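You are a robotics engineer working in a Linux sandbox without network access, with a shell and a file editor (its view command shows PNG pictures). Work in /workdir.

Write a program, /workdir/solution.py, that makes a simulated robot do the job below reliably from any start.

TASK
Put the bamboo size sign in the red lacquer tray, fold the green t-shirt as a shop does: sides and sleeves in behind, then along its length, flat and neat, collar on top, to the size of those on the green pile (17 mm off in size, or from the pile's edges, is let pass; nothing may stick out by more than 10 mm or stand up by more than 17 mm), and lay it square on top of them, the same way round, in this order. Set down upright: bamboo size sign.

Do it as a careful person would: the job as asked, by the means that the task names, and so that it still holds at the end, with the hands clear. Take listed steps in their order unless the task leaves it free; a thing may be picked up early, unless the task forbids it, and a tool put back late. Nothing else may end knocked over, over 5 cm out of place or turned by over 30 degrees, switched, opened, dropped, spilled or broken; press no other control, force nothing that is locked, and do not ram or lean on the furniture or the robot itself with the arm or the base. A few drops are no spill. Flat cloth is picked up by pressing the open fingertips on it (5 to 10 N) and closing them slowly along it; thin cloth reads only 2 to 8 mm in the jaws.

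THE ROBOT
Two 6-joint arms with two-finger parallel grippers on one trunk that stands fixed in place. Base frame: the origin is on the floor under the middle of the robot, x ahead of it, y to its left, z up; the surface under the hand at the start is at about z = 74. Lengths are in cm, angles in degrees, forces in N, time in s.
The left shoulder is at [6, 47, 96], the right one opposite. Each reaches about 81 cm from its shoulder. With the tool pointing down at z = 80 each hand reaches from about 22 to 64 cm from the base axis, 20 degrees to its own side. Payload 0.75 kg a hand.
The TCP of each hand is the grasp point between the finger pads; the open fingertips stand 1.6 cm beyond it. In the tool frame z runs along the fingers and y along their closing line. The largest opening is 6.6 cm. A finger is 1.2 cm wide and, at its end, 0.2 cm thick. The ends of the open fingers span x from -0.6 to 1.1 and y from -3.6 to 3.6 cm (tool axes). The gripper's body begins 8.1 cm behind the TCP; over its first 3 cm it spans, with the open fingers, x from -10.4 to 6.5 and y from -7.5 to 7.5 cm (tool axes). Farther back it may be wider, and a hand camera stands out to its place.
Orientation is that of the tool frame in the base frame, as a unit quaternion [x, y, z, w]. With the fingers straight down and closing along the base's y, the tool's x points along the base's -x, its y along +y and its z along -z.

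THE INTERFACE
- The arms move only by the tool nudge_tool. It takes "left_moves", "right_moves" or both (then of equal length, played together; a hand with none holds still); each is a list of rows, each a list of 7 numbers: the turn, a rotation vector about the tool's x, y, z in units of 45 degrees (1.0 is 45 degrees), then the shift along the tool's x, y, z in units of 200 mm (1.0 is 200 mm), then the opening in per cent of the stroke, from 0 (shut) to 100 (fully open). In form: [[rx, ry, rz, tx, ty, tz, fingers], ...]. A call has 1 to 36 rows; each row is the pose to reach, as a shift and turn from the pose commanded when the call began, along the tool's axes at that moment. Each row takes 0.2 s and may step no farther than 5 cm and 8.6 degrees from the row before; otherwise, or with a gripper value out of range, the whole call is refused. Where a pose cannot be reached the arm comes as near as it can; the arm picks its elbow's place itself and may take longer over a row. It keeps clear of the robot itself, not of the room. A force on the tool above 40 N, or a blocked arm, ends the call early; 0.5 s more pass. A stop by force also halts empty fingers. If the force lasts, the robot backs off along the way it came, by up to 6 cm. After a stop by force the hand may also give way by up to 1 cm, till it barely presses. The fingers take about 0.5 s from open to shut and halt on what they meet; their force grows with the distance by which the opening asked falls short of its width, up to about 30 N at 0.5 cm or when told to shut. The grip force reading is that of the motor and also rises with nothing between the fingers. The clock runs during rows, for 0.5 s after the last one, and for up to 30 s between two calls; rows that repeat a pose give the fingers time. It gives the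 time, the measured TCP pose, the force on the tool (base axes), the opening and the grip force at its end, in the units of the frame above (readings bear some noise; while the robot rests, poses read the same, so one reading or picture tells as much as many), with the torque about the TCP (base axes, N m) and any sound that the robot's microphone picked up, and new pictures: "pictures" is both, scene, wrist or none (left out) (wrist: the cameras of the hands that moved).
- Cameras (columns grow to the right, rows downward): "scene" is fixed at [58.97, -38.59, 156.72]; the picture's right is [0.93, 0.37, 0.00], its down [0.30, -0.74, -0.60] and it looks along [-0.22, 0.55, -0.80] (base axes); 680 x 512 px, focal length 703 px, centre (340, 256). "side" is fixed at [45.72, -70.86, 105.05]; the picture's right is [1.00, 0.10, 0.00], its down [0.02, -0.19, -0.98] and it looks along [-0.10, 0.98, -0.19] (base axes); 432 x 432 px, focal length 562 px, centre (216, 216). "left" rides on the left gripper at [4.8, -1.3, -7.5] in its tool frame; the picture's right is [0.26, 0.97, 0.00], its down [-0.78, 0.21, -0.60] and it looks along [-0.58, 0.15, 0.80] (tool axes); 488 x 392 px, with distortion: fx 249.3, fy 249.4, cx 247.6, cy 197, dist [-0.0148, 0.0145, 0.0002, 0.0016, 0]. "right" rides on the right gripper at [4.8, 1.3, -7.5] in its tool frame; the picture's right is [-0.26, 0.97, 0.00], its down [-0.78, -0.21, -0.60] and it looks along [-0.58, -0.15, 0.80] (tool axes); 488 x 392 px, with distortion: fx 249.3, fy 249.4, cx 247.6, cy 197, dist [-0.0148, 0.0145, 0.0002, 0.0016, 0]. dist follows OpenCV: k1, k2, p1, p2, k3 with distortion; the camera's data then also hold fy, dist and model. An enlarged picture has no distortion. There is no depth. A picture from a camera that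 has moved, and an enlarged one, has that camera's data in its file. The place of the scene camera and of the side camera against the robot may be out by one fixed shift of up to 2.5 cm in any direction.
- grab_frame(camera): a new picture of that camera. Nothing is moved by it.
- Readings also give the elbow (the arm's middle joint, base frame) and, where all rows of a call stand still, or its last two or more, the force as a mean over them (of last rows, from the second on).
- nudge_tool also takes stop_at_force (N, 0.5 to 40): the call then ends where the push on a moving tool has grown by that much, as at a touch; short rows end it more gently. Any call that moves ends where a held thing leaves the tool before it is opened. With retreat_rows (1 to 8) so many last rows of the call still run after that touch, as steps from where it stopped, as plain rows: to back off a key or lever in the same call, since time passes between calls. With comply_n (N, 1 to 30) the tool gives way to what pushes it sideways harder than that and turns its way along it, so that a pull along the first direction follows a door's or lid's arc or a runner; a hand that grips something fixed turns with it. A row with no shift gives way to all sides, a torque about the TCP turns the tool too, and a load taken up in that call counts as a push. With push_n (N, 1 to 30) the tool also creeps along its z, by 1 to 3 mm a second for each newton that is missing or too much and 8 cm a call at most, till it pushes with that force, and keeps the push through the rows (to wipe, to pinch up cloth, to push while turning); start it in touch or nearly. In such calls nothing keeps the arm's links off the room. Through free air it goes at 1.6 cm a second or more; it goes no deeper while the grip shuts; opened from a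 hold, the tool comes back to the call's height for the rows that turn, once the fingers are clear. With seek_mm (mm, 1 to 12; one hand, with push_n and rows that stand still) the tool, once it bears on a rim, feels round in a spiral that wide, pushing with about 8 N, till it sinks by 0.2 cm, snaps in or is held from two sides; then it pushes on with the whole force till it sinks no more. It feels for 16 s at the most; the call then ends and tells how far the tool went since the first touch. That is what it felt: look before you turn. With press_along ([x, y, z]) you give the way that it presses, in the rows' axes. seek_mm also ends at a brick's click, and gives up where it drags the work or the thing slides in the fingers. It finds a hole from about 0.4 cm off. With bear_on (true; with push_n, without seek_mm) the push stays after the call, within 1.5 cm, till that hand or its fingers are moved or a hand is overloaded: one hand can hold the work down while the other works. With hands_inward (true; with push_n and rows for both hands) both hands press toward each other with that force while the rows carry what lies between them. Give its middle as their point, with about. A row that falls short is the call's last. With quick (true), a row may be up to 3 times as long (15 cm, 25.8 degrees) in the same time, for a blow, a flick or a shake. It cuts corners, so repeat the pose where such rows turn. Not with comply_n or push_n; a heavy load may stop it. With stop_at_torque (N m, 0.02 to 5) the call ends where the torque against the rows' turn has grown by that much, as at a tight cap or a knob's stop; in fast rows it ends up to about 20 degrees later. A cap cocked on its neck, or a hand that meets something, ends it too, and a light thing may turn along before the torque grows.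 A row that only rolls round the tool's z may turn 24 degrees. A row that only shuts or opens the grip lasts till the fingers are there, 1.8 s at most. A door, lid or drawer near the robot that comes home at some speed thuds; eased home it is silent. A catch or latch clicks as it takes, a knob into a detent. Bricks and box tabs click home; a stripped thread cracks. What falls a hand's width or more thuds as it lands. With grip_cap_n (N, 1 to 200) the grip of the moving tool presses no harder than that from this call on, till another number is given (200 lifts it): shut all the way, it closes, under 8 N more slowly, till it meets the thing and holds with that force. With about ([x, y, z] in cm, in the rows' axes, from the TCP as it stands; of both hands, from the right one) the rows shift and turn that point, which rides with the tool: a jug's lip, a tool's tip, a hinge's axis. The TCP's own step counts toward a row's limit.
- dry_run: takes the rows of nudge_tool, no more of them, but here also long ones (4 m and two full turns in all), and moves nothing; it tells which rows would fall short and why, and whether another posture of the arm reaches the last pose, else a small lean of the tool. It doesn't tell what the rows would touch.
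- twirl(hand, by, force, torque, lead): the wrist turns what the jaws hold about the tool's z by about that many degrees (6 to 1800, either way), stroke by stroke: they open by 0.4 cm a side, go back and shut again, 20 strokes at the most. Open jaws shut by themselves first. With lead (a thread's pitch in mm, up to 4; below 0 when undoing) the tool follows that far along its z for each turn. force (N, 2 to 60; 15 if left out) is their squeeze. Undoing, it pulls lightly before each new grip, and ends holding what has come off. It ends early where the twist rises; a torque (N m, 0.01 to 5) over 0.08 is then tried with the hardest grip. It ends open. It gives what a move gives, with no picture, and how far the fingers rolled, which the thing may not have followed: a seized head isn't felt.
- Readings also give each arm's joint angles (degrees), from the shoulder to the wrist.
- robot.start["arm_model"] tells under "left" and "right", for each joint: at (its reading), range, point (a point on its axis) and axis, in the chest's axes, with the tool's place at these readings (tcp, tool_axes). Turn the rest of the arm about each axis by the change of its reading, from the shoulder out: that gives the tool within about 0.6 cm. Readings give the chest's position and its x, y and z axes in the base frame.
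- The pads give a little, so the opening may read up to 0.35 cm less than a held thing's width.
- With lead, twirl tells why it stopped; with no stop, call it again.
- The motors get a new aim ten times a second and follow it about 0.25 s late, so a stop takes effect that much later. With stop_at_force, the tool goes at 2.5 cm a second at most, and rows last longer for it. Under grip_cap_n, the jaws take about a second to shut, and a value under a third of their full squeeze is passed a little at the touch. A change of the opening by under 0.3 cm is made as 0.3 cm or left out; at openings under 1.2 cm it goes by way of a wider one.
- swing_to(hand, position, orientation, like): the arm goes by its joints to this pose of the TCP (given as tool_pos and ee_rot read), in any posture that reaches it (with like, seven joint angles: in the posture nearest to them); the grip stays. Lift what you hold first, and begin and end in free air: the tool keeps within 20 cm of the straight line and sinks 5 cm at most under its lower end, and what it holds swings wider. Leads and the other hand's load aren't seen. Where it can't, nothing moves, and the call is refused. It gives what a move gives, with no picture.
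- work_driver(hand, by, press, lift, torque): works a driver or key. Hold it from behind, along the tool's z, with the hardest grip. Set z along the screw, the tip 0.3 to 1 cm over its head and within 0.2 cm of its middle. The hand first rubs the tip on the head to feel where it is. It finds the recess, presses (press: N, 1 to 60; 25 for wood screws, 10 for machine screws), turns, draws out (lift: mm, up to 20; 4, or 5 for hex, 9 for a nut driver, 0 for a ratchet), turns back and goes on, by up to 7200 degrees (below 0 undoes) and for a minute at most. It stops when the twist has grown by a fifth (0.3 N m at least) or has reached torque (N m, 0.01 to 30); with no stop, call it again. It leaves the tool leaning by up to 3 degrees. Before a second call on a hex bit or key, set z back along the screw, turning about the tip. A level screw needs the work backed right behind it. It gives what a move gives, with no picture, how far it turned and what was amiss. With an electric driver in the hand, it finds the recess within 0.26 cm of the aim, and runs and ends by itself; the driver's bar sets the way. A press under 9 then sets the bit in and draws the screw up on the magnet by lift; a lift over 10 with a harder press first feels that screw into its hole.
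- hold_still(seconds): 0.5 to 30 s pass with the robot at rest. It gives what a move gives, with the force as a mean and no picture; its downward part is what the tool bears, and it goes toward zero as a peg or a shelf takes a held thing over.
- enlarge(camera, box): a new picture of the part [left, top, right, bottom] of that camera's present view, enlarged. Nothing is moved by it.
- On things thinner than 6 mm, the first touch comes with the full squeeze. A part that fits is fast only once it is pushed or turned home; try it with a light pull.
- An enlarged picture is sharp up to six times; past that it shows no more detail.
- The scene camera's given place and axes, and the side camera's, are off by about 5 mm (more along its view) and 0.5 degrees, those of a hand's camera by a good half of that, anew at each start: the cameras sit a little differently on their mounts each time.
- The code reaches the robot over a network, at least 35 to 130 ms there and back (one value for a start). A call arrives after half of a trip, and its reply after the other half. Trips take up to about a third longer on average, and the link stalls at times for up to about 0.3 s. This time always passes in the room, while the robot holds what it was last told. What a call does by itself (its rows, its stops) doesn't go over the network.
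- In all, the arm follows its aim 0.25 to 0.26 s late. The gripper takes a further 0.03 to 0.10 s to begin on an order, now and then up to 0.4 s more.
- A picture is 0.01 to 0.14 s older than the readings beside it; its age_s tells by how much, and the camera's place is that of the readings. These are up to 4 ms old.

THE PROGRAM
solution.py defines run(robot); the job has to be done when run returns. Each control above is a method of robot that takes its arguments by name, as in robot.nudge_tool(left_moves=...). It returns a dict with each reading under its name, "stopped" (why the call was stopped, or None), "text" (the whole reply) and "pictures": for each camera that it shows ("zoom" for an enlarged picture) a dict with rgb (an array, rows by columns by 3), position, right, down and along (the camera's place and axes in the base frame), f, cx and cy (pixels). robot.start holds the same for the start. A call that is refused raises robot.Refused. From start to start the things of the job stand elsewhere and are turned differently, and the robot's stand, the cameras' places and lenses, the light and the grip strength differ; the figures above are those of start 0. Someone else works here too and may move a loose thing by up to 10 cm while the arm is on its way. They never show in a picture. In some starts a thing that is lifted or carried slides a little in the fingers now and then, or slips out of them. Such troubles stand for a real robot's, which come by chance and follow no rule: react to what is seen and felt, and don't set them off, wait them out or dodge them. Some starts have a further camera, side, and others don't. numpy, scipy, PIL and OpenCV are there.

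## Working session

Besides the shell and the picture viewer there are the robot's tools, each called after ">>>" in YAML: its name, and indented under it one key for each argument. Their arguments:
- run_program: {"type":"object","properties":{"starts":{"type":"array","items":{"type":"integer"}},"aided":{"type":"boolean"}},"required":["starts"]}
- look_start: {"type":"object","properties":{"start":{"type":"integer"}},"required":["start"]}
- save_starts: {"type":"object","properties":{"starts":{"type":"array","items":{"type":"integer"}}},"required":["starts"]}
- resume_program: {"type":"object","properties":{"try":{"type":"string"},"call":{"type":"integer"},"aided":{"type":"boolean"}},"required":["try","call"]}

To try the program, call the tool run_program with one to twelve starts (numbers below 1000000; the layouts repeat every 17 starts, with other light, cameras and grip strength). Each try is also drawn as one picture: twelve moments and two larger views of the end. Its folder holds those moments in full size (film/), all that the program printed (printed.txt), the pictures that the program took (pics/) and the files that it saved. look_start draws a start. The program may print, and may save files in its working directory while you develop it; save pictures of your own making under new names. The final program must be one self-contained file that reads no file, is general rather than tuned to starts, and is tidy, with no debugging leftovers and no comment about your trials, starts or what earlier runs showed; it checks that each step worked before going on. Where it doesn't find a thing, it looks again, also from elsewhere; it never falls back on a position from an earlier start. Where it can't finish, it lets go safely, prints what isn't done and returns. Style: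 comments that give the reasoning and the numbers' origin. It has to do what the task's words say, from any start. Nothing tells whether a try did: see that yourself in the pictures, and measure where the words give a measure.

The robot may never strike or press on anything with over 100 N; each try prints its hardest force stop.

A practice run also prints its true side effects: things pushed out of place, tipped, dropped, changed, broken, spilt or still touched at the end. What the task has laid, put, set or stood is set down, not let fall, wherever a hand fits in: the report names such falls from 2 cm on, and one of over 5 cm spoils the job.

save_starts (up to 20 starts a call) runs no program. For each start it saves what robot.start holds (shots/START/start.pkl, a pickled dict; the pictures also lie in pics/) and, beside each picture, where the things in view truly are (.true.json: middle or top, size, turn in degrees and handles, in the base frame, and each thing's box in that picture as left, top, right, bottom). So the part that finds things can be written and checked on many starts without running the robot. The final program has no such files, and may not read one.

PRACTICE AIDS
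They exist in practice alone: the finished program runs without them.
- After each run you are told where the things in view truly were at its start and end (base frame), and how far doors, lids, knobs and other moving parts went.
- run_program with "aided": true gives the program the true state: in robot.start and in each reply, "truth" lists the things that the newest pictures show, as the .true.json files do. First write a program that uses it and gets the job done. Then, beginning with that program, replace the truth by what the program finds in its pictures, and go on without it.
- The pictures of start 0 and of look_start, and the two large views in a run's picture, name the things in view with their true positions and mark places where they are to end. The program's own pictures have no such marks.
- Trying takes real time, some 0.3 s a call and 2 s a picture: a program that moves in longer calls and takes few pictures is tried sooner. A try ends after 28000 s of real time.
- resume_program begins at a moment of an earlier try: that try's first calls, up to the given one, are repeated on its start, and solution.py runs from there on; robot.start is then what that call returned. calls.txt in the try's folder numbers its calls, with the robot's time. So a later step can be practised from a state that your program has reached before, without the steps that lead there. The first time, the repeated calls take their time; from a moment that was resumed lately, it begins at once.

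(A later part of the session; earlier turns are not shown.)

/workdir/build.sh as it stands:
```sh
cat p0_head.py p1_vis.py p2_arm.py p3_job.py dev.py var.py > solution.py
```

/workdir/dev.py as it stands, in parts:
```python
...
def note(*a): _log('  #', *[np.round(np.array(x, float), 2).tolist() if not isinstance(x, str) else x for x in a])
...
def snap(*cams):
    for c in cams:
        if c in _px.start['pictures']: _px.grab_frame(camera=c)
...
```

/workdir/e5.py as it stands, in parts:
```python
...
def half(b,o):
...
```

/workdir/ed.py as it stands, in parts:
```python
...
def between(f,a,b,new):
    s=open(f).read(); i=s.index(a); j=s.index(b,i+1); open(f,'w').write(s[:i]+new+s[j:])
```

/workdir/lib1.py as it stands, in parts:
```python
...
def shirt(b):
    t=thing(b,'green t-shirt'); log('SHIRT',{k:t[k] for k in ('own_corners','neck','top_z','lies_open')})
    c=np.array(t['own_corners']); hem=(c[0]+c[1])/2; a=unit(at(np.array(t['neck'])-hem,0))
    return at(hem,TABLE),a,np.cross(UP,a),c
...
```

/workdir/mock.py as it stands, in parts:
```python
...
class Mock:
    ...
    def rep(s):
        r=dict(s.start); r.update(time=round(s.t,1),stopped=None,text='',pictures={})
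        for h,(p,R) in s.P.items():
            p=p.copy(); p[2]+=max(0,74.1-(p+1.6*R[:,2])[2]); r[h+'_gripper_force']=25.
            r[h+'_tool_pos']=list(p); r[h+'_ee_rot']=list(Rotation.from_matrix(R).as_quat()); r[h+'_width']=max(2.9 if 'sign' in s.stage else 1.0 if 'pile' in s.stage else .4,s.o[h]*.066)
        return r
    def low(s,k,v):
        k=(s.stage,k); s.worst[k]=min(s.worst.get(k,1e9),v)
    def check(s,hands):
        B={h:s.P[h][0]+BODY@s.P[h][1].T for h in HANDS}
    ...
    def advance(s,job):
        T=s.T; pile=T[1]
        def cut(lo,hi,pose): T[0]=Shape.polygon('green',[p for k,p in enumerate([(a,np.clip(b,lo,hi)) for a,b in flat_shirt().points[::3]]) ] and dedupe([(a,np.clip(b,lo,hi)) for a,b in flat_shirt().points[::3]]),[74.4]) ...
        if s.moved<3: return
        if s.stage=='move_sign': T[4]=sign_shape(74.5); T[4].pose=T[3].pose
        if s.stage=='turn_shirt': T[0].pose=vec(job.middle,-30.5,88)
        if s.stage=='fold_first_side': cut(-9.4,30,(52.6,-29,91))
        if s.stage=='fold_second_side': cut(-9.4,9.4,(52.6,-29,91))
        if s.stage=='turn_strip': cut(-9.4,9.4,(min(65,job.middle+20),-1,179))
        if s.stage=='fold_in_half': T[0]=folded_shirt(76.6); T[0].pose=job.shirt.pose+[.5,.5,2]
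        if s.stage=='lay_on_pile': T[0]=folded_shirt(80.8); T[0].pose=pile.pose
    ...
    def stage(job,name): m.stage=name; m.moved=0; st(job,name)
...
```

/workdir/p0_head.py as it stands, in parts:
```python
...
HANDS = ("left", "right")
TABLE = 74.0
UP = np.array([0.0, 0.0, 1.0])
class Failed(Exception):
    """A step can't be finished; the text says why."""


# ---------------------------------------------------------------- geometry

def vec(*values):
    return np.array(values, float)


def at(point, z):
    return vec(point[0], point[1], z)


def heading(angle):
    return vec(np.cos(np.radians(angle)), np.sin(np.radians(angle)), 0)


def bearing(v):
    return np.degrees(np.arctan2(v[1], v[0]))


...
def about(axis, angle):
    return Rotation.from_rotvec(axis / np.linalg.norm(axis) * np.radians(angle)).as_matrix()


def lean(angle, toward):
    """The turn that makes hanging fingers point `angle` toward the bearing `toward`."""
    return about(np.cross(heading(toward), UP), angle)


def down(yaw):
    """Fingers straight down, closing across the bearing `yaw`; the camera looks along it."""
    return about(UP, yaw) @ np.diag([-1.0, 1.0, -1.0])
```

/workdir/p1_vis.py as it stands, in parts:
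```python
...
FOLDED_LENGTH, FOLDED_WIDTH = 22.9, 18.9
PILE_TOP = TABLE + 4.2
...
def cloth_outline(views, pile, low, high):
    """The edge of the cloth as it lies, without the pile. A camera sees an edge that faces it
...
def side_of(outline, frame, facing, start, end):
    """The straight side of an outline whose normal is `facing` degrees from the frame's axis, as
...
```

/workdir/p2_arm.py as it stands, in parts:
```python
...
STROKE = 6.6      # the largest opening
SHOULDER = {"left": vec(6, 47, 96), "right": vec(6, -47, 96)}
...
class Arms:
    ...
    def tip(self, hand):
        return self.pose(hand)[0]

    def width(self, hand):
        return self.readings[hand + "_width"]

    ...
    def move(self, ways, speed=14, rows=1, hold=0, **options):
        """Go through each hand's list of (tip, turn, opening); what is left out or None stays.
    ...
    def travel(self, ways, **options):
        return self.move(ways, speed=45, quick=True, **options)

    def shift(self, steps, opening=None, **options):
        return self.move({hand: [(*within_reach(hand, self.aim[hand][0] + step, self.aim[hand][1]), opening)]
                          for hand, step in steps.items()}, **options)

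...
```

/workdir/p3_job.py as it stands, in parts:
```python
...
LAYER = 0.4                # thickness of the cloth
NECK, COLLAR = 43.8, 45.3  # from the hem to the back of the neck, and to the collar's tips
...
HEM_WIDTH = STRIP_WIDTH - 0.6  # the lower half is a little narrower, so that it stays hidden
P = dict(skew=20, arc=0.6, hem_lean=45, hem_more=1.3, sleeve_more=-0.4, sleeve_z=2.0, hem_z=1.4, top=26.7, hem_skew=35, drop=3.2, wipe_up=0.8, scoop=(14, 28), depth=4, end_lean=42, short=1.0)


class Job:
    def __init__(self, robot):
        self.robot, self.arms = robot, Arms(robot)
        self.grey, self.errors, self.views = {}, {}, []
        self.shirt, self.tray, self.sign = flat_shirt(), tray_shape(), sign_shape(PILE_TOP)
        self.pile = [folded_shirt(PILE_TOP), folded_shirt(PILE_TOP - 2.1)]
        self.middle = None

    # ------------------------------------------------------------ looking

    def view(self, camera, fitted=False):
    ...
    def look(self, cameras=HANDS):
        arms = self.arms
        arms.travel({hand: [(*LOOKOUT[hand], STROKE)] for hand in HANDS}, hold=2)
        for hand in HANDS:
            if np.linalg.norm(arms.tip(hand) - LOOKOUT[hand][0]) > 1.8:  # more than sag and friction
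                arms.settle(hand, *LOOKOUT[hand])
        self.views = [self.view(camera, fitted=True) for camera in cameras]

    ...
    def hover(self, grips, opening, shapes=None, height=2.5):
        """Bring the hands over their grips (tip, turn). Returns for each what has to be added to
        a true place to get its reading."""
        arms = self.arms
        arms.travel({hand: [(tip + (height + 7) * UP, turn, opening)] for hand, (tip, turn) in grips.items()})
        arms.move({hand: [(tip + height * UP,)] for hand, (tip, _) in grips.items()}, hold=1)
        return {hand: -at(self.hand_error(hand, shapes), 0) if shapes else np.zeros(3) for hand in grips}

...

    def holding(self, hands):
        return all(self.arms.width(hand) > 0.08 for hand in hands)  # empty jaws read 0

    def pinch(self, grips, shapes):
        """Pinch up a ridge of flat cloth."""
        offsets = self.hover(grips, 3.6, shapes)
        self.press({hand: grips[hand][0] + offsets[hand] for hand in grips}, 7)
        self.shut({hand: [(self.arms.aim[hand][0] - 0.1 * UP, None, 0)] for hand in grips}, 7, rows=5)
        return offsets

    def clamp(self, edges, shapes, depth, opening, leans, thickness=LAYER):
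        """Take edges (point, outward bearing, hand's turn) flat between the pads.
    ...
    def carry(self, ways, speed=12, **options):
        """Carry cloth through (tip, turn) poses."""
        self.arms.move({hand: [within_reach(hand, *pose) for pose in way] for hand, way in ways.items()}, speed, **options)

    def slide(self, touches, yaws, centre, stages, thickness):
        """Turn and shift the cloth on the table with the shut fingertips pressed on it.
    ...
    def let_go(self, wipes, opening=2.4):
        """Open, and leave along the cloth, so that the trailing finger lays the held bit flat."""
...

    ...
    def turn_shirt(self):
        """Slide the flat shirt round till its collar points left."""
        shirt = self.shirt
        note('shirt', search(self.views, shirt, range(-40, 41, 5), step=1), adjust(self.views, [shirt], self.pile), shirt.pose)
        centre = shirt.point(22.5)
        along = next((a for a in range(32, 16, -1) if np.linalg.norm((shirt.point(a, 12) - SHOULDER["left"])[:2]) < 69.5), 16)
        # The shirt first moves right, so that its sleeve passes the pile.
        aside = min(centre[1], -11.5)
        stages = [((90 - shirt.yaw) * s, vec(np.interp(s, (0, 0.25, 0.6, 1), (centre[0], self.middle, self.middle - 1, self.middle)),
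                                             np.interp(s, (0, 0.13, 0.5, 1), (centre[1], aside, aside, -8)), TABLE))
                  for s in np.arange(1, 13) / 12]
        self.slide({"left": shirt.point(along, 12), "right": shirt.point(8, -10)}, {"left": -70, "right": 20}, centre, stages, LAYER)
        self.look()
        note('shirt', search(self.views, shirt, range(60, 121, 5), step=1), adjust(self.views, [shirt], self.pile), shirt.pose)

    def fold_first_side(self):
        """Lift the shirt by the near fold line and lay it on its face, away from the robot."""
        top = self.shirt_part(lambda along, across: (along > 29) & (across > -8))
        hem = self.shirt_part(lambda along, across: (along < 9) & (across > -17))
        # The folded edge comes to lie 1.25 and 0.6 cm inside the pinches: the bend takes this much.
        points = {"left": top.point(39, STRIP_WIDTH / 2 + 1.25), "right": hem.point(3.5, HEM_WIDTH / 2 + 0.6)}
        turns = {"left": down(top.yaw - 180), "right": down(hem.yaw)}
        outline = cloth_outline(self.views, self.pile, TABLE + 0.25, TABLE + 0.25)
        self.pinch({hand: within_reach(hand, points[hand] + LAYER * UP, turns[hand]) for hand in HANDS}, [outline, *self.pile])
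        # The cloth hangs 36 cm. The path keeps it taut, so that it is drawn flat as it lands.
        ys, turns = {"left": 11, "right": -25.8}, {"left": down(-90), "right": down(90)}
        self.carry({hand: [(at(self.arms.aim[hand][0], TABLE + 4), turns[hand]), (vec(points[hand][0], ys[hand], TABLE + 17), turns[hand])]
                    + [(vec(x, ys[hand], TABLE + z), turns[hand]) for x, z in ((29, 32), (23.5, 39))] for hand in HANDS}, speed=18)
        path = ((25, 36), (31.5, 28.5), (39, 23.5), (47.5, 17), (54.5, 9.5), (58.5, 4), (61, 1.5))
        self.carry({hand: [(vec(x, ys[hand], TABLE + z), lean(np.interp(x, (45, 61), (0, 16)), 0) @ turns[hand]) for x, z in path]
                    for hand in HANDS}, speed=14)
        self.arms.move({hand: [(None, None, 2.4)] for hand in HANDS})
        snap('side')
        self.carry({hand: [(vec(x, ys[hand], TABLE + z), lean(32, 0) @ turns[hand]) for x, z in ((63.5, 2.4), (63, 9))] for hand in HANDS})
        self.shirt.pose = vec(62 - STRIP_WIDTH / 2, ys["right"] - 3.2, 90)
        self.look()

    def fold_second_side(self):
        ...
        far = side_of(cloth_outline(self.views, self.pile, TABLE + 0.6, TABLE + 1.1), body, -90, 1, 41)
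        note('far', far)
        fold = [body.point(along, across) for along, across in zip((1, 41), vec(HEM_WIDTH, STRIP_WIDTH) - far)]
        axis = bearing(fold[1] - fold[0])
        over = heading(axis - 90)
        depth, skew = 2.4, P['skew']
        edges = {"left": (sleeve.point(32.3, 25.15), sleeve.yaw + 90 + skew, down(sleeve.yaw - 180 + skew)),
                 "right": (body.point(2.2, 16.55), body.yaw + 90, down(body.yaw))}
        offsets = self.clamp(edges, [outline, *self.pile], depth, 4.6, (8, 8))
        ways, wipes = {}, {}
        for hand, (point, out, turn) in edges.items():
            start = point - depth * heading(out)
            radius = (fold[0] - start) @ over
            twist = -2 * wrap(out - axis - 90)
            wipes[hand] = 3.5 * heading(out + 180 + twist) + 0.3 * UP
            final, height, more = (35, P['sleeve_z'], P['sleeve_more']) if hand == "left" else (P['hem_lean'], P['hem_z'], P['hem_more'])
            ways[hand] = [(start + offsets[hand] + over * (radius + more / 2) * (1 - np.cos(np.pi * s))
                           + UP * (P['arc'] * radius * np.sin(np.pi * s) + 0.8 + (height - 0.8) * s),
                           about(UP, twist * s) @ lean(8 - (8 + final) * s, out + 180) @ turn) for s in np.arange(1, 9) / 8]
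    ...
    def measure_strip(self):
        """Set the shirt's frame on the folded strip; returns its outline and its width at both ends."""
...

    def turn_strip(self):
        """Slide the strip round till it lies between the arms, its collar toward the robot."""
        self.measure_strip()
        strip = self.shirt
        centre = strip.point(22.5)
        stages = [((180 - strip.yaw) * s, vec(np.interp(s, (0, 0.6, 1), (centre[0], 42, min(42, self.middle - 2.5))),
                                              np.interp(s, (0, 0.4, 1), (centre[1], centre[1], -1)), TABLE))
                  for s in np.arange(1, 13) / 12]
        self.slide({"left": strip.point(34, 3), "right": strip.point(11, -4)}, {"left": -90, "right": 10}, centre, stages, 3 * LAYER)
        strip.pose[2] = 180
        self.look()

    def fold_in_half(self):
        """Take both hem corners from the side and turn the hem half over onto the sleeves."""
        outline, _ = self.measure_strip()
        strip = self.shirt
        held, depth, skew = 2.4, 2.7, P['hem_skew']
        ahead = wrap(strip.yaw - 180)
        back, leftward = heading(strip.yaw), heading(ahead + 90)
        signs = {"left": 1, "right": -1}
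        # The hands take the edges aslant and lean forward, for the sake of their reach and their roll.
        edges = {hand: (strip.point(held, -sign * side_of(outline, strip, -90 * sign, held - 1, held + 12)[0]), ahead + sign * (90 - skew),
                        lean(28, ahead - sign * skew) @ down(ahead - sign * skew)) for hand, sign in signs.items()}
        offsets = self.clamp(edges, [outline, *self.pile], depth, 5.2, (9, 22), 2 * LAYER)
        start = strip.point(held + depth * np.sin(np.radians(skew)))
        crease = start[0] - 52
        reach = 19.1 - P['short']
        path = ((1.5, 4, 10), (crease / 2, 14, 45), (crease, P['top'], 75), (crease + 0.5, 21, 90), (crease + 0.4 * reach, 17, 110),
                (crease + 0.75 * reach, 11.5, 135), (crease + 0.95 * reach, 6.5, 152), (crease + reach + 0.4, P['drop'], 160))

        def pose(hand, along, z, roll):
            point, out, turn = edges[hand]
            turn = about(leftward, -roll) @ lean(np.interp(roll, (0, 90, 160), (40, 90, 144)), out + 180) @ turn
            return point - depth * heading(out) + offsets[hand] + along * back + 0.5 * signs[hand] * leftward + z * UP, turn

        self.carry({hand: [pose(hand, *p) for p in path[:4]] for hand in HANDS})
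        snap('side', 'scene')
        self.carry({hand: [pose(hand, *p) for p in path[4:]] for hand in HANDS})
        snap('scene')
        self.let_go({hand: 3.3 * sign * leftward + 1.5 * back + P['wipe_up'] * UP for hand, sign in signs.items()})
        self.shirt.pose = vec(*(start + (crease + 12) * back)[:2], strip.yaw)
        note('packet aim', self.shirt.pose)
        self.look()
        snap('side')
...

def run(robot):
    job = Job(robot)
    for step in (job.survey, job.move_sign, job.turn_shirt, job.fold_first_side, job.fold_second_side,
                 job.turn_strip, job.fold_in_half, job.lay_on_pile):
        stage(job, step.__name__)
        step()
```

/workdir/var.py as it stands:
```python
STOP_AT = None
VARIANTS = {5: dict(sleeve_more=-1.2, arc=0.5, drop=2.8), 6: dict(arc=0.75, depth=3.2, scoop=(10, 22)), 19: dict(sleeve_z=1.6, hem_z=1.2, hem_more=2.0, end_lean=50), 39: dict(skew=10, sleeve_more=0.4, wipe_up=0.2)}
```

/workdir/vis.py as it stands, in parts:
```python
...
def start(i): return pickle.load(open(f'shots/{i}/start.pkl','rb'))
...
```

```bash
cd /workdir && cp p3_job.py old/p3_job_011.py && cat > e7.py <<'E'
from ed import *
f='p3_job.py'
between(f,"    def turn_strip(self):","def run(robot):",'''    def turn_strip(self):
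        """Slide the strip round till it lies between the arms, its hem toward the robot."""
        self.measure_strip()
        strip = self.shirt
        centre = strip.point(22.5)
        end = 26.8 - P['held'] + 22.5
        stages = [((-2 - strip.yaw) * s, vec(np.interp(s, (0, 0.6, 0.8, 1), (centre[0], 43, 43, end)),
                                             np.interp(s, (0, 0.5, 1), (centre[1], centre[1], 1.5)), TABLE))
                  for s in np.arange(1, 13) / 12]
        self.slide({"left": strip.point(34, -3), "right": strip.point(10, 4)}, {"left": -20, "right": 90}, centre, stages, 3 * LAYER)
        strip.pose[2] = 0
        self.look()

    def fold_in_half(self):
        """Take both hem corners from the side and turn the hem half over onto the sleeves."""
        outline, _ = self.measure_strip()
        strip = self.shirt
        neck = side_of(outline, strip, 0, -2.5, 2.5).mean()
        held, depth = neck - NECK + P['held'], P['hem_depth']
        note('neck', neck)
        forward, leftward = heading(strip.yaw), heading(strip.yaw + 90)
        signs = {"left": 1, "right": -1}
        edges = {hand: (strip.point(held, sign * side_of(outline, strip, 90 * sign, held - 1, held + 12)[0]),
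                        strip.yaw + 90 * sign, down(strip.yaw)) for hand, sign in signs.items()}
        offsets = self.clamp(edges, [outline, *self.pile], depth, 5.4, P['hem_leans'], 2 * LAYER)
        self.check_grip(HANDS, 0.25)
        # The bend at the crease takes 0.9 cm from each half.
        reach = COLLAR - P['length'] - P['held'] - 2 * 0.9
        crease = reach + 2 * 0.9
        last = P['roll']
        path = ((1.5, 4, 10), (8.5, 13, 45), (crease, 20.5, 88), (crease + 0.4 * reach, 17, 110),
                (crease + 0.75 * reach, 11.5, 135), (crease + 0.95 * reach, 6.5, last - 8), (crease + reach + 0.5, P['drop'], last))

        def pose(hand, along, z, roll):
            point, out, turn = edges[hand]
            turn = about(leftward, roll) @ lean(np.interp(roll, (0, 90, 180), (50, 90, 180 - P['flat'])), out + 180) @ turn
            turn = lean(-15 * np.sin(np.radians(roll)), out + 180) @ turn
            return point - (depth - P['spread']) * heading(out) + offsets[hand] + along * forward + z * UP, turn

        self.carry({hand: [pose(hand, *p) for p in path[:3]] for hand in HANDS})
        snap('side', 'scene')
        self.carry({hand: [pose(hand, *p) for p in path[3:6]] for hand in HANDS})
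        snap('left', 'scene')
        self.carry({hand: [pose(hand, *p) for p in path[6:]] for hand in HANDS}, speed=6)
        snap('scene')
        self.let_go({hand: 3.6 * sign * leftward + P['wipe_up'] * UP for hand, sign in signs.items()})
        # The wrists are near the end of their roll, and have to go back the way they came.
        self.arms.travel({hand: [(vec(x, sign * y, TABLE + z), down(sign * yaw)) for x, y, z, yaw in ((50, 14, 19, 100), (42, 22, 28, 0))]
                          for hand, sign in signs.items()})
        self.shirt.pose = vec(*strip.point(held + crease + 11)[:2], strip.yaw)
        note('packet aim', self.shirt.pose)
        self.look()
        snap('side', 'scene')

    def measure_packet(self):
        """Set the shirt's frame on the middle of the packet; returns its outline and size."""
        packet = self.shirt
        outline = cloth_outline(self.views, self.pile, TABLE + 0.6, TABLE + 2.0)
        for _ in range(2):
            left, right = side_of(outline, packet, 90, -8, 7), side_of(outline, packet, -90, -8, 7)
            crease, neck = side_of(outline, packet, 180, -7, 7), side_of(outline, packet, 0, -2.5, 2.5).mean()
            slant = np.degrees((np.diff(left - right)[0] / 15 + np.diff(crease)[0] / 14) / 3)
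            packet.pose = vec(*packet.point((neck - crease.mean()) / 2, (left - right).mean() / 2)[:2], packet.yaw + slant)
        size = vec(neck + crease.mean(), (left + right).mean())
        note('packet', packet.pose, size, left, right, crease)
        return outline, size

    def lay_on_pile(self):
        """Lift the packet by its crease, turn it round, and lay it on the pile: collar first, face up."""
        arms, pile, packet = self.arms, self.pile[0], self.shirt
        outline, (length, _) = self.measure_packet()
        depth = P['depth']
        self.clamp({"left": (packet.point(-length / 2), packet.yaw + 180, down(packet.yaw + 90))}, [outline, *self.pile],
                   depth, STROKE, P['scoop'], 3 * LAYER)
        self.check_grip(["left"], 0.15)
        hang = FOLDED_LENGTH - 2.5
        grip = packet.point(depth - length / 2)
        self.carry({"left": [(grip + 4 * UP, lean(30, packet.yaw) @ down(packet.yaw + 90)),
                             (grip + 14 * UP, lean(20, packet.yaw) @ down(packet.yaw + 90)),
                             (grip + vec(-3, 3, hang + 4), down(packet.yaw + 90))]})
        snap('side', 'right', 'scene')
        error = self.errors["left"]
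        upright = down(pile.yaw - 90 - error[5])
        last = 2.5 - FOLDED_LENGTH / 2
        self.carry({"left": [(at((grip + pile.point(last + hang)) / 2, PILE_TOP + hang + 4), down(0)),
                             (pile.point(last + hang + P['over'], 0, PILE_TOP + hang + 4) + self.offset, upright)]})
        snap('side', 'right', 'scene')
        way = [(pile.point(last + ahead + P['over'] * ahead / hang, 0, PILE_TOP + z) + self.offset, lean(P['end_lean'] * tilt, pile.yaw) @ upright)
               for ahead, z, tilt in ((hang, hang + 1.5, 0), (hang - 2, hang - 1, 0.2), (14.2, 15, 0.5), (9.3, 10.5, 0.8), (4.6, 6.2, 1), (1.4, 3.2, 1), (0, 1.8, 1))]
        self.carry({"left": way[:4]}, speed=8)
        snap('side', 'scene')
        self.carry({"left": way[4:]}, speed=8)
        note('end', arms.tip('left') - way[-1][0])
        snap('side', 'scene')
        self.let_go({"left": -0.8 * heading(pile.yaw) + 2 * UP}, opening=2.6)
        self.look((*HANDS, "scene"))
        snap('side')

    def attempt(self, step):
        for self.tries in range(4):
            try:
                return step()
            except Missed as miss:
                note(str(miss))
                self.look()
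        raise Failed("the cloth can't be gripped")


''')
rep(f,"        step()\n" if open(f).read().endswith("        step()\n") else "stage(job, step.__name__)\n        step()","        job.attempt(step)\n" if open(f).read().endswith("        step()\n") else "stage(job, step.__name__)\n        job.attempt(step)\n")
rep(f,'''    def holding(self, hands):
        return all(self.arms.width(hand) > 0.08 for hand in hands)  # empty jaws read 0
''','''    def check_grip(self, hands, least):
        """Empty jaws read 0, one layer about 0.2 cm and two 0.33 cm. With too little, let go again."""
        arms = self.arms
        if any(arms.width(hand) > 0.42 for hand in hands):  # the jaws may still be on their way
            arms.move({hand: [()] for hand in hands})
        if any(arms.width(hand) < least for hand in hands):
            arms.shift({hand: 1.5 * UP for hand in hands})
            arms.move({hand: [(None, None, 5)] for hand in hands})
            arms.shift({hand: 7 * UP for hand in hands})
            raise Missed("the cloth is not in the jaws")
''')
rep(f,'''[outline, *self.pile])
        # The cloth hangs''','''[outline, *self.pile])
        self.check_grip(HANDS, 0.26)
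        # The cloth hangs''')
rep(f,'''depth, 4.6, (8, 8))
''','''depth, 4.6, (8, 8))
        self.check_grip(HANDS, 0.1)
''')
rep(f,"offsets = self.hover(grips, 3.6, shapes)","offsets = self.hover(grips, 3.6 + 0.4 * self.tries, shapes)")
rep(f,"self.middle = None","self.middle, self.tries = None, 0")
rep(f,'''range(32, 16, -1) if np.linalg.norm((shirt.point(a, 12) - SHOULDER["left"])[:2]) < 69.5), 16)''','''range(36, 16, -1) if np.linalg.norm((shirt.point(a, P['across']) - SHOULDER["left"])[:2]) < P['limit']), 16)''')
rep(f,'"left": shirt.point(along, 12)','''"left": shirt.point(along, P['across'])''')
between(f,"P = dict(","\n\nclass Job","P = dict(skew=20, arc=0.6, hem_lean=45, hem_more=1.3, sleeve_more=-1.0, sleeve_z=1.8, hem_z=1.3, drop=3.4, wipe_up=2.0, scoop=(10, 22), depth=4, end_lean=15,\n         across=13, limit=73, held=3.5, hem_depth=2.8, hem_leans=(9, 22), length=23.3, roll=170, flat=55, spread=0.5, over=1.5)\n")
rep('p0_head.py','''    """A step can't be finished; the text says why."""
''','''    """A step can't be finished; the text says why."""


class Missed(Failed):
    """A step went wrong in a way that allows another try."""
''')
rep('mock.py',"cut(-9.4,9.4,(min(65,job.middle+20),-1,179))","cut(-9.4,9.4,(23.2,1,1))")
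E
cat ed.py; python3 e7.py && tail -8 p3_job.py && echo 'STOP_AT = None
VARIANTS = {}' > var.py && sh build.sh && python3 mock.py q 0 8 10 1
```

```text
def rep(f,a,b):
    s=open(f).read(); assert s.count(a)==1,(a,s.count(a)); open(f,'w').write(s.replace(a,b))
def between(f,a,b,new):
    s=open(f).read(); i=s.index(a); j=s.index(b,i+1); open(f,'w').write(s[:i]+new+s[j:])


def run(robot):
    job = Job(robot)
    for step in (job.survey, job.move_sign, job.turn_shirt, job.fold_first_side, job.fold_second_side,
                 job.turn_strip, job.fold_in_half, job.lay_on_pile):
        stage(job, step.__name__)
        job.attempt(step)
Traceback (most recent call last):
  File "solution.py", line 968, in run
    try: _run(_px)
         ~~~~^^^^^
  File "solution.py", line 928, in run
    job.attempt(step)
    ~~~~~~~~~~~^^^^^^
  File "solution.py", line 916, in attempt
    return step()
  File "solution.py", line 889, in lay_on_pile
    self.check_grip(["left"], 0.15)
    ~~~~~~~~~~~~~~~^^^^^^^^^^^^^^^^
  File "solution.py", line 650, in check_grip
    arms.move({hand: [()] for hand in hands})
    ~~~~~~~~~^^^^^^^^^^^^^^^^^^^^^^^^^^^^^^^^
  File "solution.py", line 452, in move
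    for hand, (end, _, final) in ends.items():
              ^^^^^^^^^^^^^^^
ValueError: not enough values to unpack (expected 3, got 2)

0 sim time 113 {'move_sign l wall': 1.3, 'fold_second_side l platform': 0.3, 'turn_strip hands': 0.1, 'turn_strip l table': 1.3, 'fold_in_half l table': 0.0, 'fold_in_half l pile': 0.3, 'fold_in_half l sign': -0.3, 'fold_in_half r reach': 1.0, 'fold_in_half r table': -0.0, 'lay_on_pile l j6': -9.8}
Traceback (most recent call last):
  File "solution.py", line 968, in run
    try: _run(_px)
         ~~~~^^^^^
  File "solution.py", line 928, in run
    job.attempt(step)
    ~~~~~~~~~~~^^^^^^
  File "solution.py", line 916, in attempt
    return step()
  File "solution.py", line 889, in lay_on_pile
    self.check_grip(["left"], 0.15)
    ~~~~~~~~~~~~~~~^^^^^^^^^^^^^^^^
  File "solution.py", line 650, in check_grip
    arms.move({hand: [()] for hand in hands})
    ~~~~~~~~~^^^^^^^^^^^^^^^^^^^^^^^^^^^^^^^^
  File "solution.py", line 452, in move
    for hand, (end, _, final) in ends.items():
              ^^^^^^^^^^^^^^^
ValueError: not enough values to unpack (expected 3, got 2)

8 sim time 113 {'turn_shirt r platform': 1.3, 'fold_second_side l platform': 0.3, 'fold_second_side r wall': 1.4, 'turn_strip hands': 0.1, 'turn_strip l table': 1.3, 'fold_in_half l table': 0.0, 'fold_in_half l wall': 0.4, 'fold_in_half l pile': 1.3, 'fold_in_half l sign': 0.5, 'fold_in_half r reach': 1.0, 'fold_in_half r table': -0.0, 'fold_in_half r wall': 0.1, 'lay_on_pile l j6': -9.6}
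Traceback (most recent call last):
  File "solution.py", line 968, in run
    try: _run(_px)
         ~~~~^^^^^
  File "solution.py", line 928, in run
    job.attempt(step)
    ~~~~~~~~~~~^^^^^^
  File "solution.py", line 916, in attempt
    return step()
  File "solution.py", line 889, in lay_on_pile
    self.check_grip(["left"], 0.15)
    ~~~~~~~~~~~~~~~^^^^^^^^^^^^^^^^
  File "solution.py", line 650, in check_grip
    arms.move({hand: [()] for hand in hands})
    ~~~~~~~~~^^^^^^^^^^^^^^^^^^^^^^^^^^^^^^^^
  File "solution.py", line 452, in move
    for hand, (end, _, final) in ends.items():
              ^^^^^^^^^^^^^^^
ValueError: not enough values to unpack (expected 3, got 2)

10 sim time 113 {'turn_shirt l sing': 0.8, 'turn_shirt l table': 0.6, 'fold_second_side l platform': 0.3, 'turn_strip hands': 0.0, 'turn_strip l table': 1.3, 'fold_in_half l table': 0.0, 'fold_in_half l pile': -0.5, 'fold_in_half l sign': -0.6, 'fold_in_half r reach': 1.0, 'fold_in_half r table': -0.0, 'lay_on_pile l j6': -9.7}
Traceback (most recent call last):
  File "solution.py", line 968, in run
    try: _run(_px)
         ~~~~^^^^^
  File "solution.py", line 928, in run
    job.attempt(step)
    ~~~~~~~~~~~^^^^^^
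  File "solution.py", line 916, in attempt
    return step()
  File "solution.py", line 889, in lay_on_pile
    self.check_grip(["left"], 0.15)
    ~~~~~~~~~~~~~~~^^^^^^^^^^^^^^^^
  File "solution.py", line 650, in check_grip
    arms.move({hand: [()] for hand in hands})
    ~~~~~~~~~^^^^^^^^^^^^^^^^^^^^^^^^^^^^^^^^
  File "solution.py", line 452, in move
    for hand, (end, _, final) in ends.items():
              ^^^^^^^^^^^^^^^
ValueError: not enough values to unpack (expected 3, got 2)

1 sim time 113 {'fold_second_side l platform': 0.3, 'turn_strip hands': 0.1, 'turn_strip l table': 1.3, 'fold_in_half l table': 0.0, 'fold_in_half l pile': -0.5, 'fold_in_half l sign': -0.9, 'fold_in_half r reach': 0.9, 'fold_in_half r table': -0.0, 'lay_on_pile l j6': -9.7}
```

```bash
cd /workdir && cat > e7.py <<'E'
from ed import *
f='p3_job.py'
rep(f,"[()] for hand","[(None,)] for hand")
s=open(f).read(); i=s.index("def lay_on_pile"); s=s[:i]+s[i:].replace("down(packet.yaw + 90)","down(packet.yaw - 90)").replace("pile.yaw - 90 - error","pile.yaw + 90 - error"); open(f,'w').write(s)
rep(f,"(centre[1], centre[1], 1.5)","(centre[1], centre[1], -1)")
rep(f,"flat=55","flat=46")
rep('mock.py',"(23.2,1,1)","(23.2,-1.3,1)")
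rep('mock.py',"k=(s.stage,k); s.worst[k]=min(s.worst.get(k,1e9),v)","""k=(s.stage,k); s.worst[k]=min(s.worst.get(k,1e9),v)
        if os.environ.get('K')==' '.join(k) and v<2.5: print(k[1],round(v,1),*[((p+1.6*R[:,2]).round(1).tolist(),R[:,2].round(2).tolist()) for p,R in s.P.values()])""")
E
python3 e7.py; sh build.sh; K="fold_in_half l table" python3 mock.py q 0; K="turn_strip hands" python3 mock.py q 8;  J=lay_on_pilel python3 mock.py q 8 | awk 'NR%7==0'
```

```text
l table 1.6 ([62.0, 6.0, 77.4], [0.23, -0.83, -0.51]) ([62.2, -8.2, 77.4], [0.18, 0.8, -0.58])
l table 1.6 ([62.0, 6.0, 77.4], [0.23, -0.83, -0.51]) ([62.2, -8.2, 77.4], [0.18, 0.8, -0.58])
0 sim time 133 {'move_sign l wall': 1.3, 'fold_second_side l platform': 0.3, 'turn_strip hands': -0.1, 'turn_strip l sing': 0.0, 'turn_strip l table': -1.8, 'fold_in_half l table': 1.6, 'fold_in_half l pile': 1.3, 'lay_on_pile l j6': -28.2}
hands 1.1 ([56.6, -3.2, 73.8], [0.49, -0.49, -0.72]) ([30.3, -0.3, 73.8], [-0.0, 0.0, -1.0])
hands 0.6 ([57.2, -3.7, 73.8], [0.53, -0.52, -0.67]) ([31.0, 1.0, 73.8], [-0.0, 0.0, -1.0])
hands 0.4 ([57.5, -4.1, 73.8], [0.57, -0.56, -0.6]) ([31.8, 2.4, 73.8], [-0.0, 0.0, -1.0])
hands -0.0 ([57.9, -4.5, 73.8], [0.6, -0.6, -0.53]) ([32.7, 3.7, 73.8], [-0.0, 0.0, -1.0])
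hands -0.0 ([57.9, -4.5, 76.8], [0.6, -0.6, -0.53]) ([32.7, 3.7, 76.8], [-0.0, 0.0, -1.0])
hands -0.0 ([57.9, -4.5, 79.8], [0.6, -0.6, -0.53]) ([32.7, 3.7, 79.8], [-0.0, 0.0, -1.0])
hands -0.2 ([54.1, 1.7, 84.9], [0.56, -0.52, -0.65]) ([33.7, -2.1, 84.7], [-0.0, 0.0, -1.0])
8 sim time 132 {'turn_shirt r platform': 1.3, 'fold_second_side l platform': 0.3, 'fold_second_side r wall': 1.4, 'turn_strip hands': -0.2, 'turn_strip l sing': 0.0, 'turn_strip l table': -1.8, 'fold_in_half l table': 1.6, 'fold_in_half l wall': 0.8, 'fold_in_half l pile': 1.4, 'fold_in_half l sign': 1.3, 'fold_in_half r wall': 0.1, 'lay_on_pile l j6': -28.1}
[-53.  22.  30.   9.  72.  31.] [45.3 -0.5 82.1] [ 0.22 -0.04 -0.98]
[-53.  18.  36.  10.  61.  29.] [45.7 -0.7 75.7] [ 0.24 -0.07 -0.97]
[-53.  13.  31.  14.  62.  28.] [46.9 -0.8 73.6] [ 0.29 -0.04 -0.96]
[-56.  19.  37.  30.  60.  18.] [48.5 -0.4 78. ] [ 0.5   0.03 -0.87]
[-52.  33.  34.  11.  73.  33.] [47.3  0.8 92.2] [ 0.32 -0.11 -0.94]
[-46.  44.  37.   3.  87.   9.] [45.1  7.5 99.9] [ 0.16 -0.1  -0.98]
[-39.  50.  41.  -0.  99. -39.] [ 44.4  16.1 102.6] [-0.  0. -1.]
[-30.  66.  65.  -0.  91. -82.] [ 42.9  25.8 102.7] [-0.  0. -1.]
[ -22.   73.   80.   -0.   83. -112.] [ 41.9  32.8 100.3] [-0.  0. -1.]
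[ -28.   86.  109.    4.   60. -120.] [35.2 32.8 93.4] [ 0.13 -0.   -0.99]
[ -40.   93.  131.   12.   43. -138.] [27.9 32.8 87.1] [ 0.23 -0.   -0.97]
[ -57.   90.  146.   27.   28. -171.] [20.7 32.8 80.9] [ 0.26 -0.   -0.97]
[ -62.  110.  138.   16.   55. -161.] [19.  32.8 89.6] [ 0.26 -0.   -0.97]
[ -27.  100.   89.    5.  101. -256.] [ 28.3  37.7 110.1] [ 0.03  0.08 -1.  ]
```

```bash
cd /workdir && cat > e7.py <<'E'
from ed import *
f='p3_job.py'
rep(f,'''{"left": strip.point(34, -3), "right": strip.point(10, 4)}, {"left": -20, "right": 90}''','''{"left": strip.point(32.5), "right": strip.point(9, 3)}, {"left": 20, "right": 20}''')
rep(f,"lean(P['end_lean'] * tilt, pile.yaw)","lean(most * tilt, pile.yaw)")
rep(f,"        way = [(pile.point(last + ahead","        most = np.clip(2.7 * (pile.point(last)[0] - 20), 0, P['end_lean'])\n        way = [(pile.point(last + ahead")
rep('p2_arm.py','''        return self.move(ways, speed=45, quick=True, **options)
''','''        """Go fast through free air. The wrists roll by way of straight ahead, where they have no stop."""
        def halfway(start, end):
            yaws = [bearing(-turn[:, 0]) for turn in (start[1], end[1])]
            turned = about(UP, (yaws[1] - yaws[0]) / 2)
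            return (start[0] + end[0]) / 2, Rotation.from_matrix([turned @ start[1], turned.T @ end[1]]).mean().as_matrix(), *end[2:]

        return self.move({hand: [halfway(self.aim[hand], way[0]), *way] for hand, way in ways.items()},
                         speed=45, quick=True, **options)
''')
rep(f,"self.arms.travel({hand: [(vec(x, sign * y","self.arms.move({hand: [(vec(x, sign * y")
rep(f,"""                          for hand, sign in signs.items()})
        self.shirt.pose = vec(*strip""","""                          for hand, sign in signs.items()}, speed=45, quick=True)
        self.shirt.pose = vec(*strip""")
E
python3 e7.py; cat > var.py <<'E'
STOP_AT = None
VARIANTS = {5: dict(held=2.6, scoop=(14, 28), depth=4.5), 6: dict(held=4.6, scoop=(8, 8), depth=3.5), 18: dict(hem_depth=3.4, scoop=(5, 15), depth=4.5, roll=180),
 19: dict(roll=155, hem_leans=(9, 14), over=0), 29: dict(across=15, limit=72), 39: dict(hem_depth=3.4, spread=1.0, depth=3.2, over=3), 50: dict(wipe_up=0.8, drop=2.8), 56: dict(held=4.6, roll=160, hem_depth=3.4)}
E
sh build.sh; python3 mock.py q 0 8 10 5 18 29
```

```text
0 sim time 134 {'move_sign l wall': 1.3, 'fold_second_side l platform': 0.3, 'fold_in_half l table': 1.6, 'fold_in_half l pile': 1.3}
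8 sim time 134 {'turn_shirt r platform': 1.3, 'fold_second_side l platform': 0.3, 'fold_second_side r wall': 1.4, 'fold_in_half l table': 1.6, 'fold_in_half l wall': 0.8, 'fold_in_half l pile': 1.4, 'fold_in_half l sign': 1.3, 'fold_in_half r wall': 0.1}
10 sim time 135 {'turn_shirt l sing': 0.8, 'turn_shirt l table': 0.6, 'fold_second_side l platform': 0.3, 'fold_in_half l pile': 0.0, 'fold_in_half l sign': 1.3}
5 sim time 134 {'fold_second_side l platform': 0.3, 'fold_in_half l table': 0.3, 'fold_in_half l platform': 1.4, 'fold_in_half l pile': 1.5, 'fold_in_half r table': 1.3, 'fold_in_half r platform': 1.4}
18 sim time 134 {'fold_second_side l platform': 0.3, 'fold_in_half l j6': -0.0, 'fold_in_half l table': 0.2, 'fold_in_half l pile': 1.3, 'fold_in_half l sign': 1.3, 'fold_in_half r j6': -0.1, 'fold_in_half r table': 0.1}
29 sim time 134 {'fold_second_side l platform': 0.3, 'fold_in_half l pile': 1.2}
```

```bash
cd /workdir && K="fold_in_half l pile" python3 mock.py q 10; K="turn_shirt l table" python3 mock.py q 10
```

```text
l pile 2.3 ([26.2, 6.6, 73.5], [0.0, -0.3, -0.95]) ([26.5, -8.9, 73.5], [-0.0, 0.3, -0.95])
l pile 1.8 ([26.2, 6.1, 73.4], [0.0, -0.34, -0.94]) ([26.5, -8.4, 73.4], [-0.0, 0.34, -0.94])
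l pile 1.6 ([26.2, 5.7, 73.2], [0.0, -0.37, -0.93]) ([26.5, -8.0, 73.2], [-0.0, 0.37, -0.93])
l pile 1.2 ([26.6, 5.8, 74.7], [-0.03, -0.49, -0.87]) ([26.9, -8.2, 74.7], [-0.03, 0.49, -0.87])
l pile 0.7 ([27.1, 5.8, 75.8], [-0.06, -0.6, -0.8]) ([27.3, -8.2, 75.8], [-0.06, 0.6, -0.8])
l pile 0.3 ([27.5, 5.8, 76.9], [-0.08, -0.7, -0.71]) ([27.6, -8.2, 76.9], [-0.09, 0.7, -0.71])
l pile 0.0 ([27.9, 5.8, 78.0], [-0.1, -0.79, -0.61]) ([28.0, -8.2, 78.0], [-0.1, 0.79, -0.61])
l pile 0.8 ([29.3, 5.8, 79.8], [-0.14, -0.81, -0.58]) ([29.4, -8.2, 79.8], [-0.14, 0.8, -0.58])
l pile 2.1 ([30.7, 5.8, 81.6], [-0.17, -0.82, -0.54]) ([30.8, -8.2, 81.6], [-0.18, 0.82, -0.54])
l pile 2.0 ([62.1, 5.9, 77.4], [0.21, -0.82, -0.53]) ([62.2, -8.0, 77.4], [0.18, 0.8, -0.58])
l pile 2.0 ([62.1, 5.9, 77.4], [0.21, -0.82, -0.53]) ([62.2, -8.0, 77.4], [0.18, 0.8, -0.58])
l pile 1.6 ([62.1, 7.7, 78.4], [0.21, -0.82, -0.53]) ([62.2, -9.8, 78.4], [0.18, 0.8, -0.58])
l pile 2.2 ([62.1, 9.5, 79.4], [0.21, -0.82, -0.53]) ([62.2, -11.6, 79.4], [0.18, 0.8, -0.58])
10 sim time 135 {'turn_shirt l sing': 0.8, 'turn_shirt l table': 0.6, 'fold_second_side l platform': 0.3, 'fold_in_half l pile': 0.0, 'fold_in_half l sign': 1.3}
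l table 1.7 ([60.8, 0.3, 75.7], [0.6, -0.51, -0.62]) ([34.1, -19.2, 75.5], [-0.0, 0.0, -1.0])
l table 0.8 ([60.2, 0.8, 74.8], [0.6, -0.51, -0.62]) ([34.1, -19.2, 74.6], [-0.0, 0.0, -1.0])
l table 0.8 ([60.2, 0.8, 74.8], [0.6, -0.51, -0.62]) ([34.1, -19.2, 74.6], [-0.0, 0.0, -1.0])
l table 0.8 ([60.2, 0.8, 74.8], [0.6, -0.51, -0.62]) ([34.1, -19.2, 74.6], [-0.0, 0.0, -1.0])
l table 0.8 ([60.2, 0.8, 74.8], [0.6, -0.51, -0.62]) ([34.1, -19.2, 74.6], [-0.0, 0.0, -1.0])
l table 0.8 ([60.2, 0.8, 74.8], [0.6, -0.51, -0.62]) ([34.1, -19.2, 74.6], [-0.0, 0.0, -1.0])
l table 0.8 ([60.2, 0.8, 74.8], [0.6, -0.51, -0.62]) ([34.1, -19.2, 74.6], [-0.0, 0.0, -1.0])
l table 0.8 ([60.2, 0.8, 74.8], [0.6, -0.51, -0.62]) ([34.1, -19.2, 74.6], [-0.0, 0.0, -1.0])
l table 0.6 ([60.9, 0.5, 73.8], [0.56, -0.47, -0.68]) ([34.2, -20.1, 73.8], [-0.0, 0.0, -1.0])
l table 1.4 ([60.5, 1.1, 73.8], [0.52, -0.43, -0.74]) ([34.4, -21.1, 73.8], [-0.0, 0.0, -1.0])
l table 2.3 ([60.1, 1.7, 73.8], [0.47, -0.4, -0.79]) ([34.5, -22.0, 73.8], [-0.0, 0.0, -1.0])
10 sim time 135 {'turn_shirt l sing': 0.8, 'turn_shirt l table': 0.6, 'fold_second_side l platform': 0.3, 'fold_in_half l pile': 0.0, 'fold_in_half l sign': 1.3}
```

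```bash
cd /workdir && cat > e7.py <<'E'
from ed import *
f='p3_job.py'
rep(f,"crease = reach + 2 * 0.9\n","crease = reach + 2 * 0.9 - P['drag']\n")
rep(f,"((1.5, 4, 10), (8.5, 13, 45), (crease, 20.5, 88),","((1.5, 5, 10), (0.42 * crease, 13, 45), (crease - 0.5, reach + 9.6 if P['drag'] else 20.5, 80), (crease, 20.5, 88),")
rep(f,"(50, 90, 180 - P['flat'])","(36, 90, 180 - P['flat'])")
rep(f,"path[:3]]","path[:4]]"); rep(f,"path[3:6]]","path[4:7]]"); rep(f,"path[6:]]","path[7:]]")
rep(f,"across=13, limit=73,","across=14, limit=71.8, drag=6,")
E
python3 e7.py; cat > var.py <<'E'
STOP_AT = None
VARIANTS = {5: dict(held=2.6, scoop=(14, 28), depth=4.5), 6: dict(held=4.6, drag=0, scoop=(8, 8), depth=3.5), 18: dict(hem_depth=3.4, scoop=(5, 15), depth=4.5, roll=176),
 19: dict(roll=155, hem_leans=(9, 14), over=0, drag=0), 29: dict(across=16, limit=71.5), 39: dict(hem_depth=3.4, spread=1.0, depth=3.2, over=3), 50: dict(wipe_up=0.8, drop=2.8), 56: dict(held=4.6, roll=160, hem_depth=3.4, drag=0),
 51: dict(flat=56, held=2.6, hem_depth=3.2), 68: dict(flat=32, wipe_up=0.8, hem_leans=(6, 6))}
E
sh build.sh; python3 mock.py q 0 8 10 5 18 19 51 68
```

```text
0 sim time 135 {'move_sign l wall': 1.3, 'fold_second_side l platform': 0.3}
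8 sim time 134 {'turn_shirt l platform': 1.1, 'turn_shirt r platform': 1.3, 'fold_second_side l platform': 0.3, 'fold_second_side r wall': 1.4, 'fold_in_half l sign': 1.8}
10 sim time 135 {'fold_second_side l platform': 0.3, 'fold_in_half l pile': 1.6}
5 sim time 134 {'fold_second_side l platform': 0.3, 'fold_in_half l platform': 1.4, 'fold_in_half r platform': 1.4}
18 sim time 135 {'fold_second_side l platform': 0.3, 'fold_in_half l j6': -0.2, 'fold_in_half r j6': 0.4}
19 sim time 134 {'fold_second_side l platform': 0.3}
51 sim time 135 {'move_sign l wall': 1.3, 'fold_second_side l platform': 0.3, 'fold_in_half l platform': 1.4, 'fold_in_half r platform': 1.4}
68 sim time 135 {'move_sign l wall': 1.3, 'fold_second_side l platform': 0.3, 'fold_in_half hands': -0.8, 'fold_in_half l j6': -2.1, 'fold_in_half r j6': -1.2}
```

```bash
cd /workdir && sed -i 's/68: dict(flat=32, wipe_up=0.8, hem_leans=(6, 6))/68: dict(flat=36, roll=160, wipe_up=0.8, hem_leans=(10, 30))/; s/roll=176/roll=173/' var.py && sh build.sh && python3 mock.py q 68
```

```text
68 sim time 134 {'move_sign l wall': 1.3, 'fold_second_side l platform': 0.3}
```

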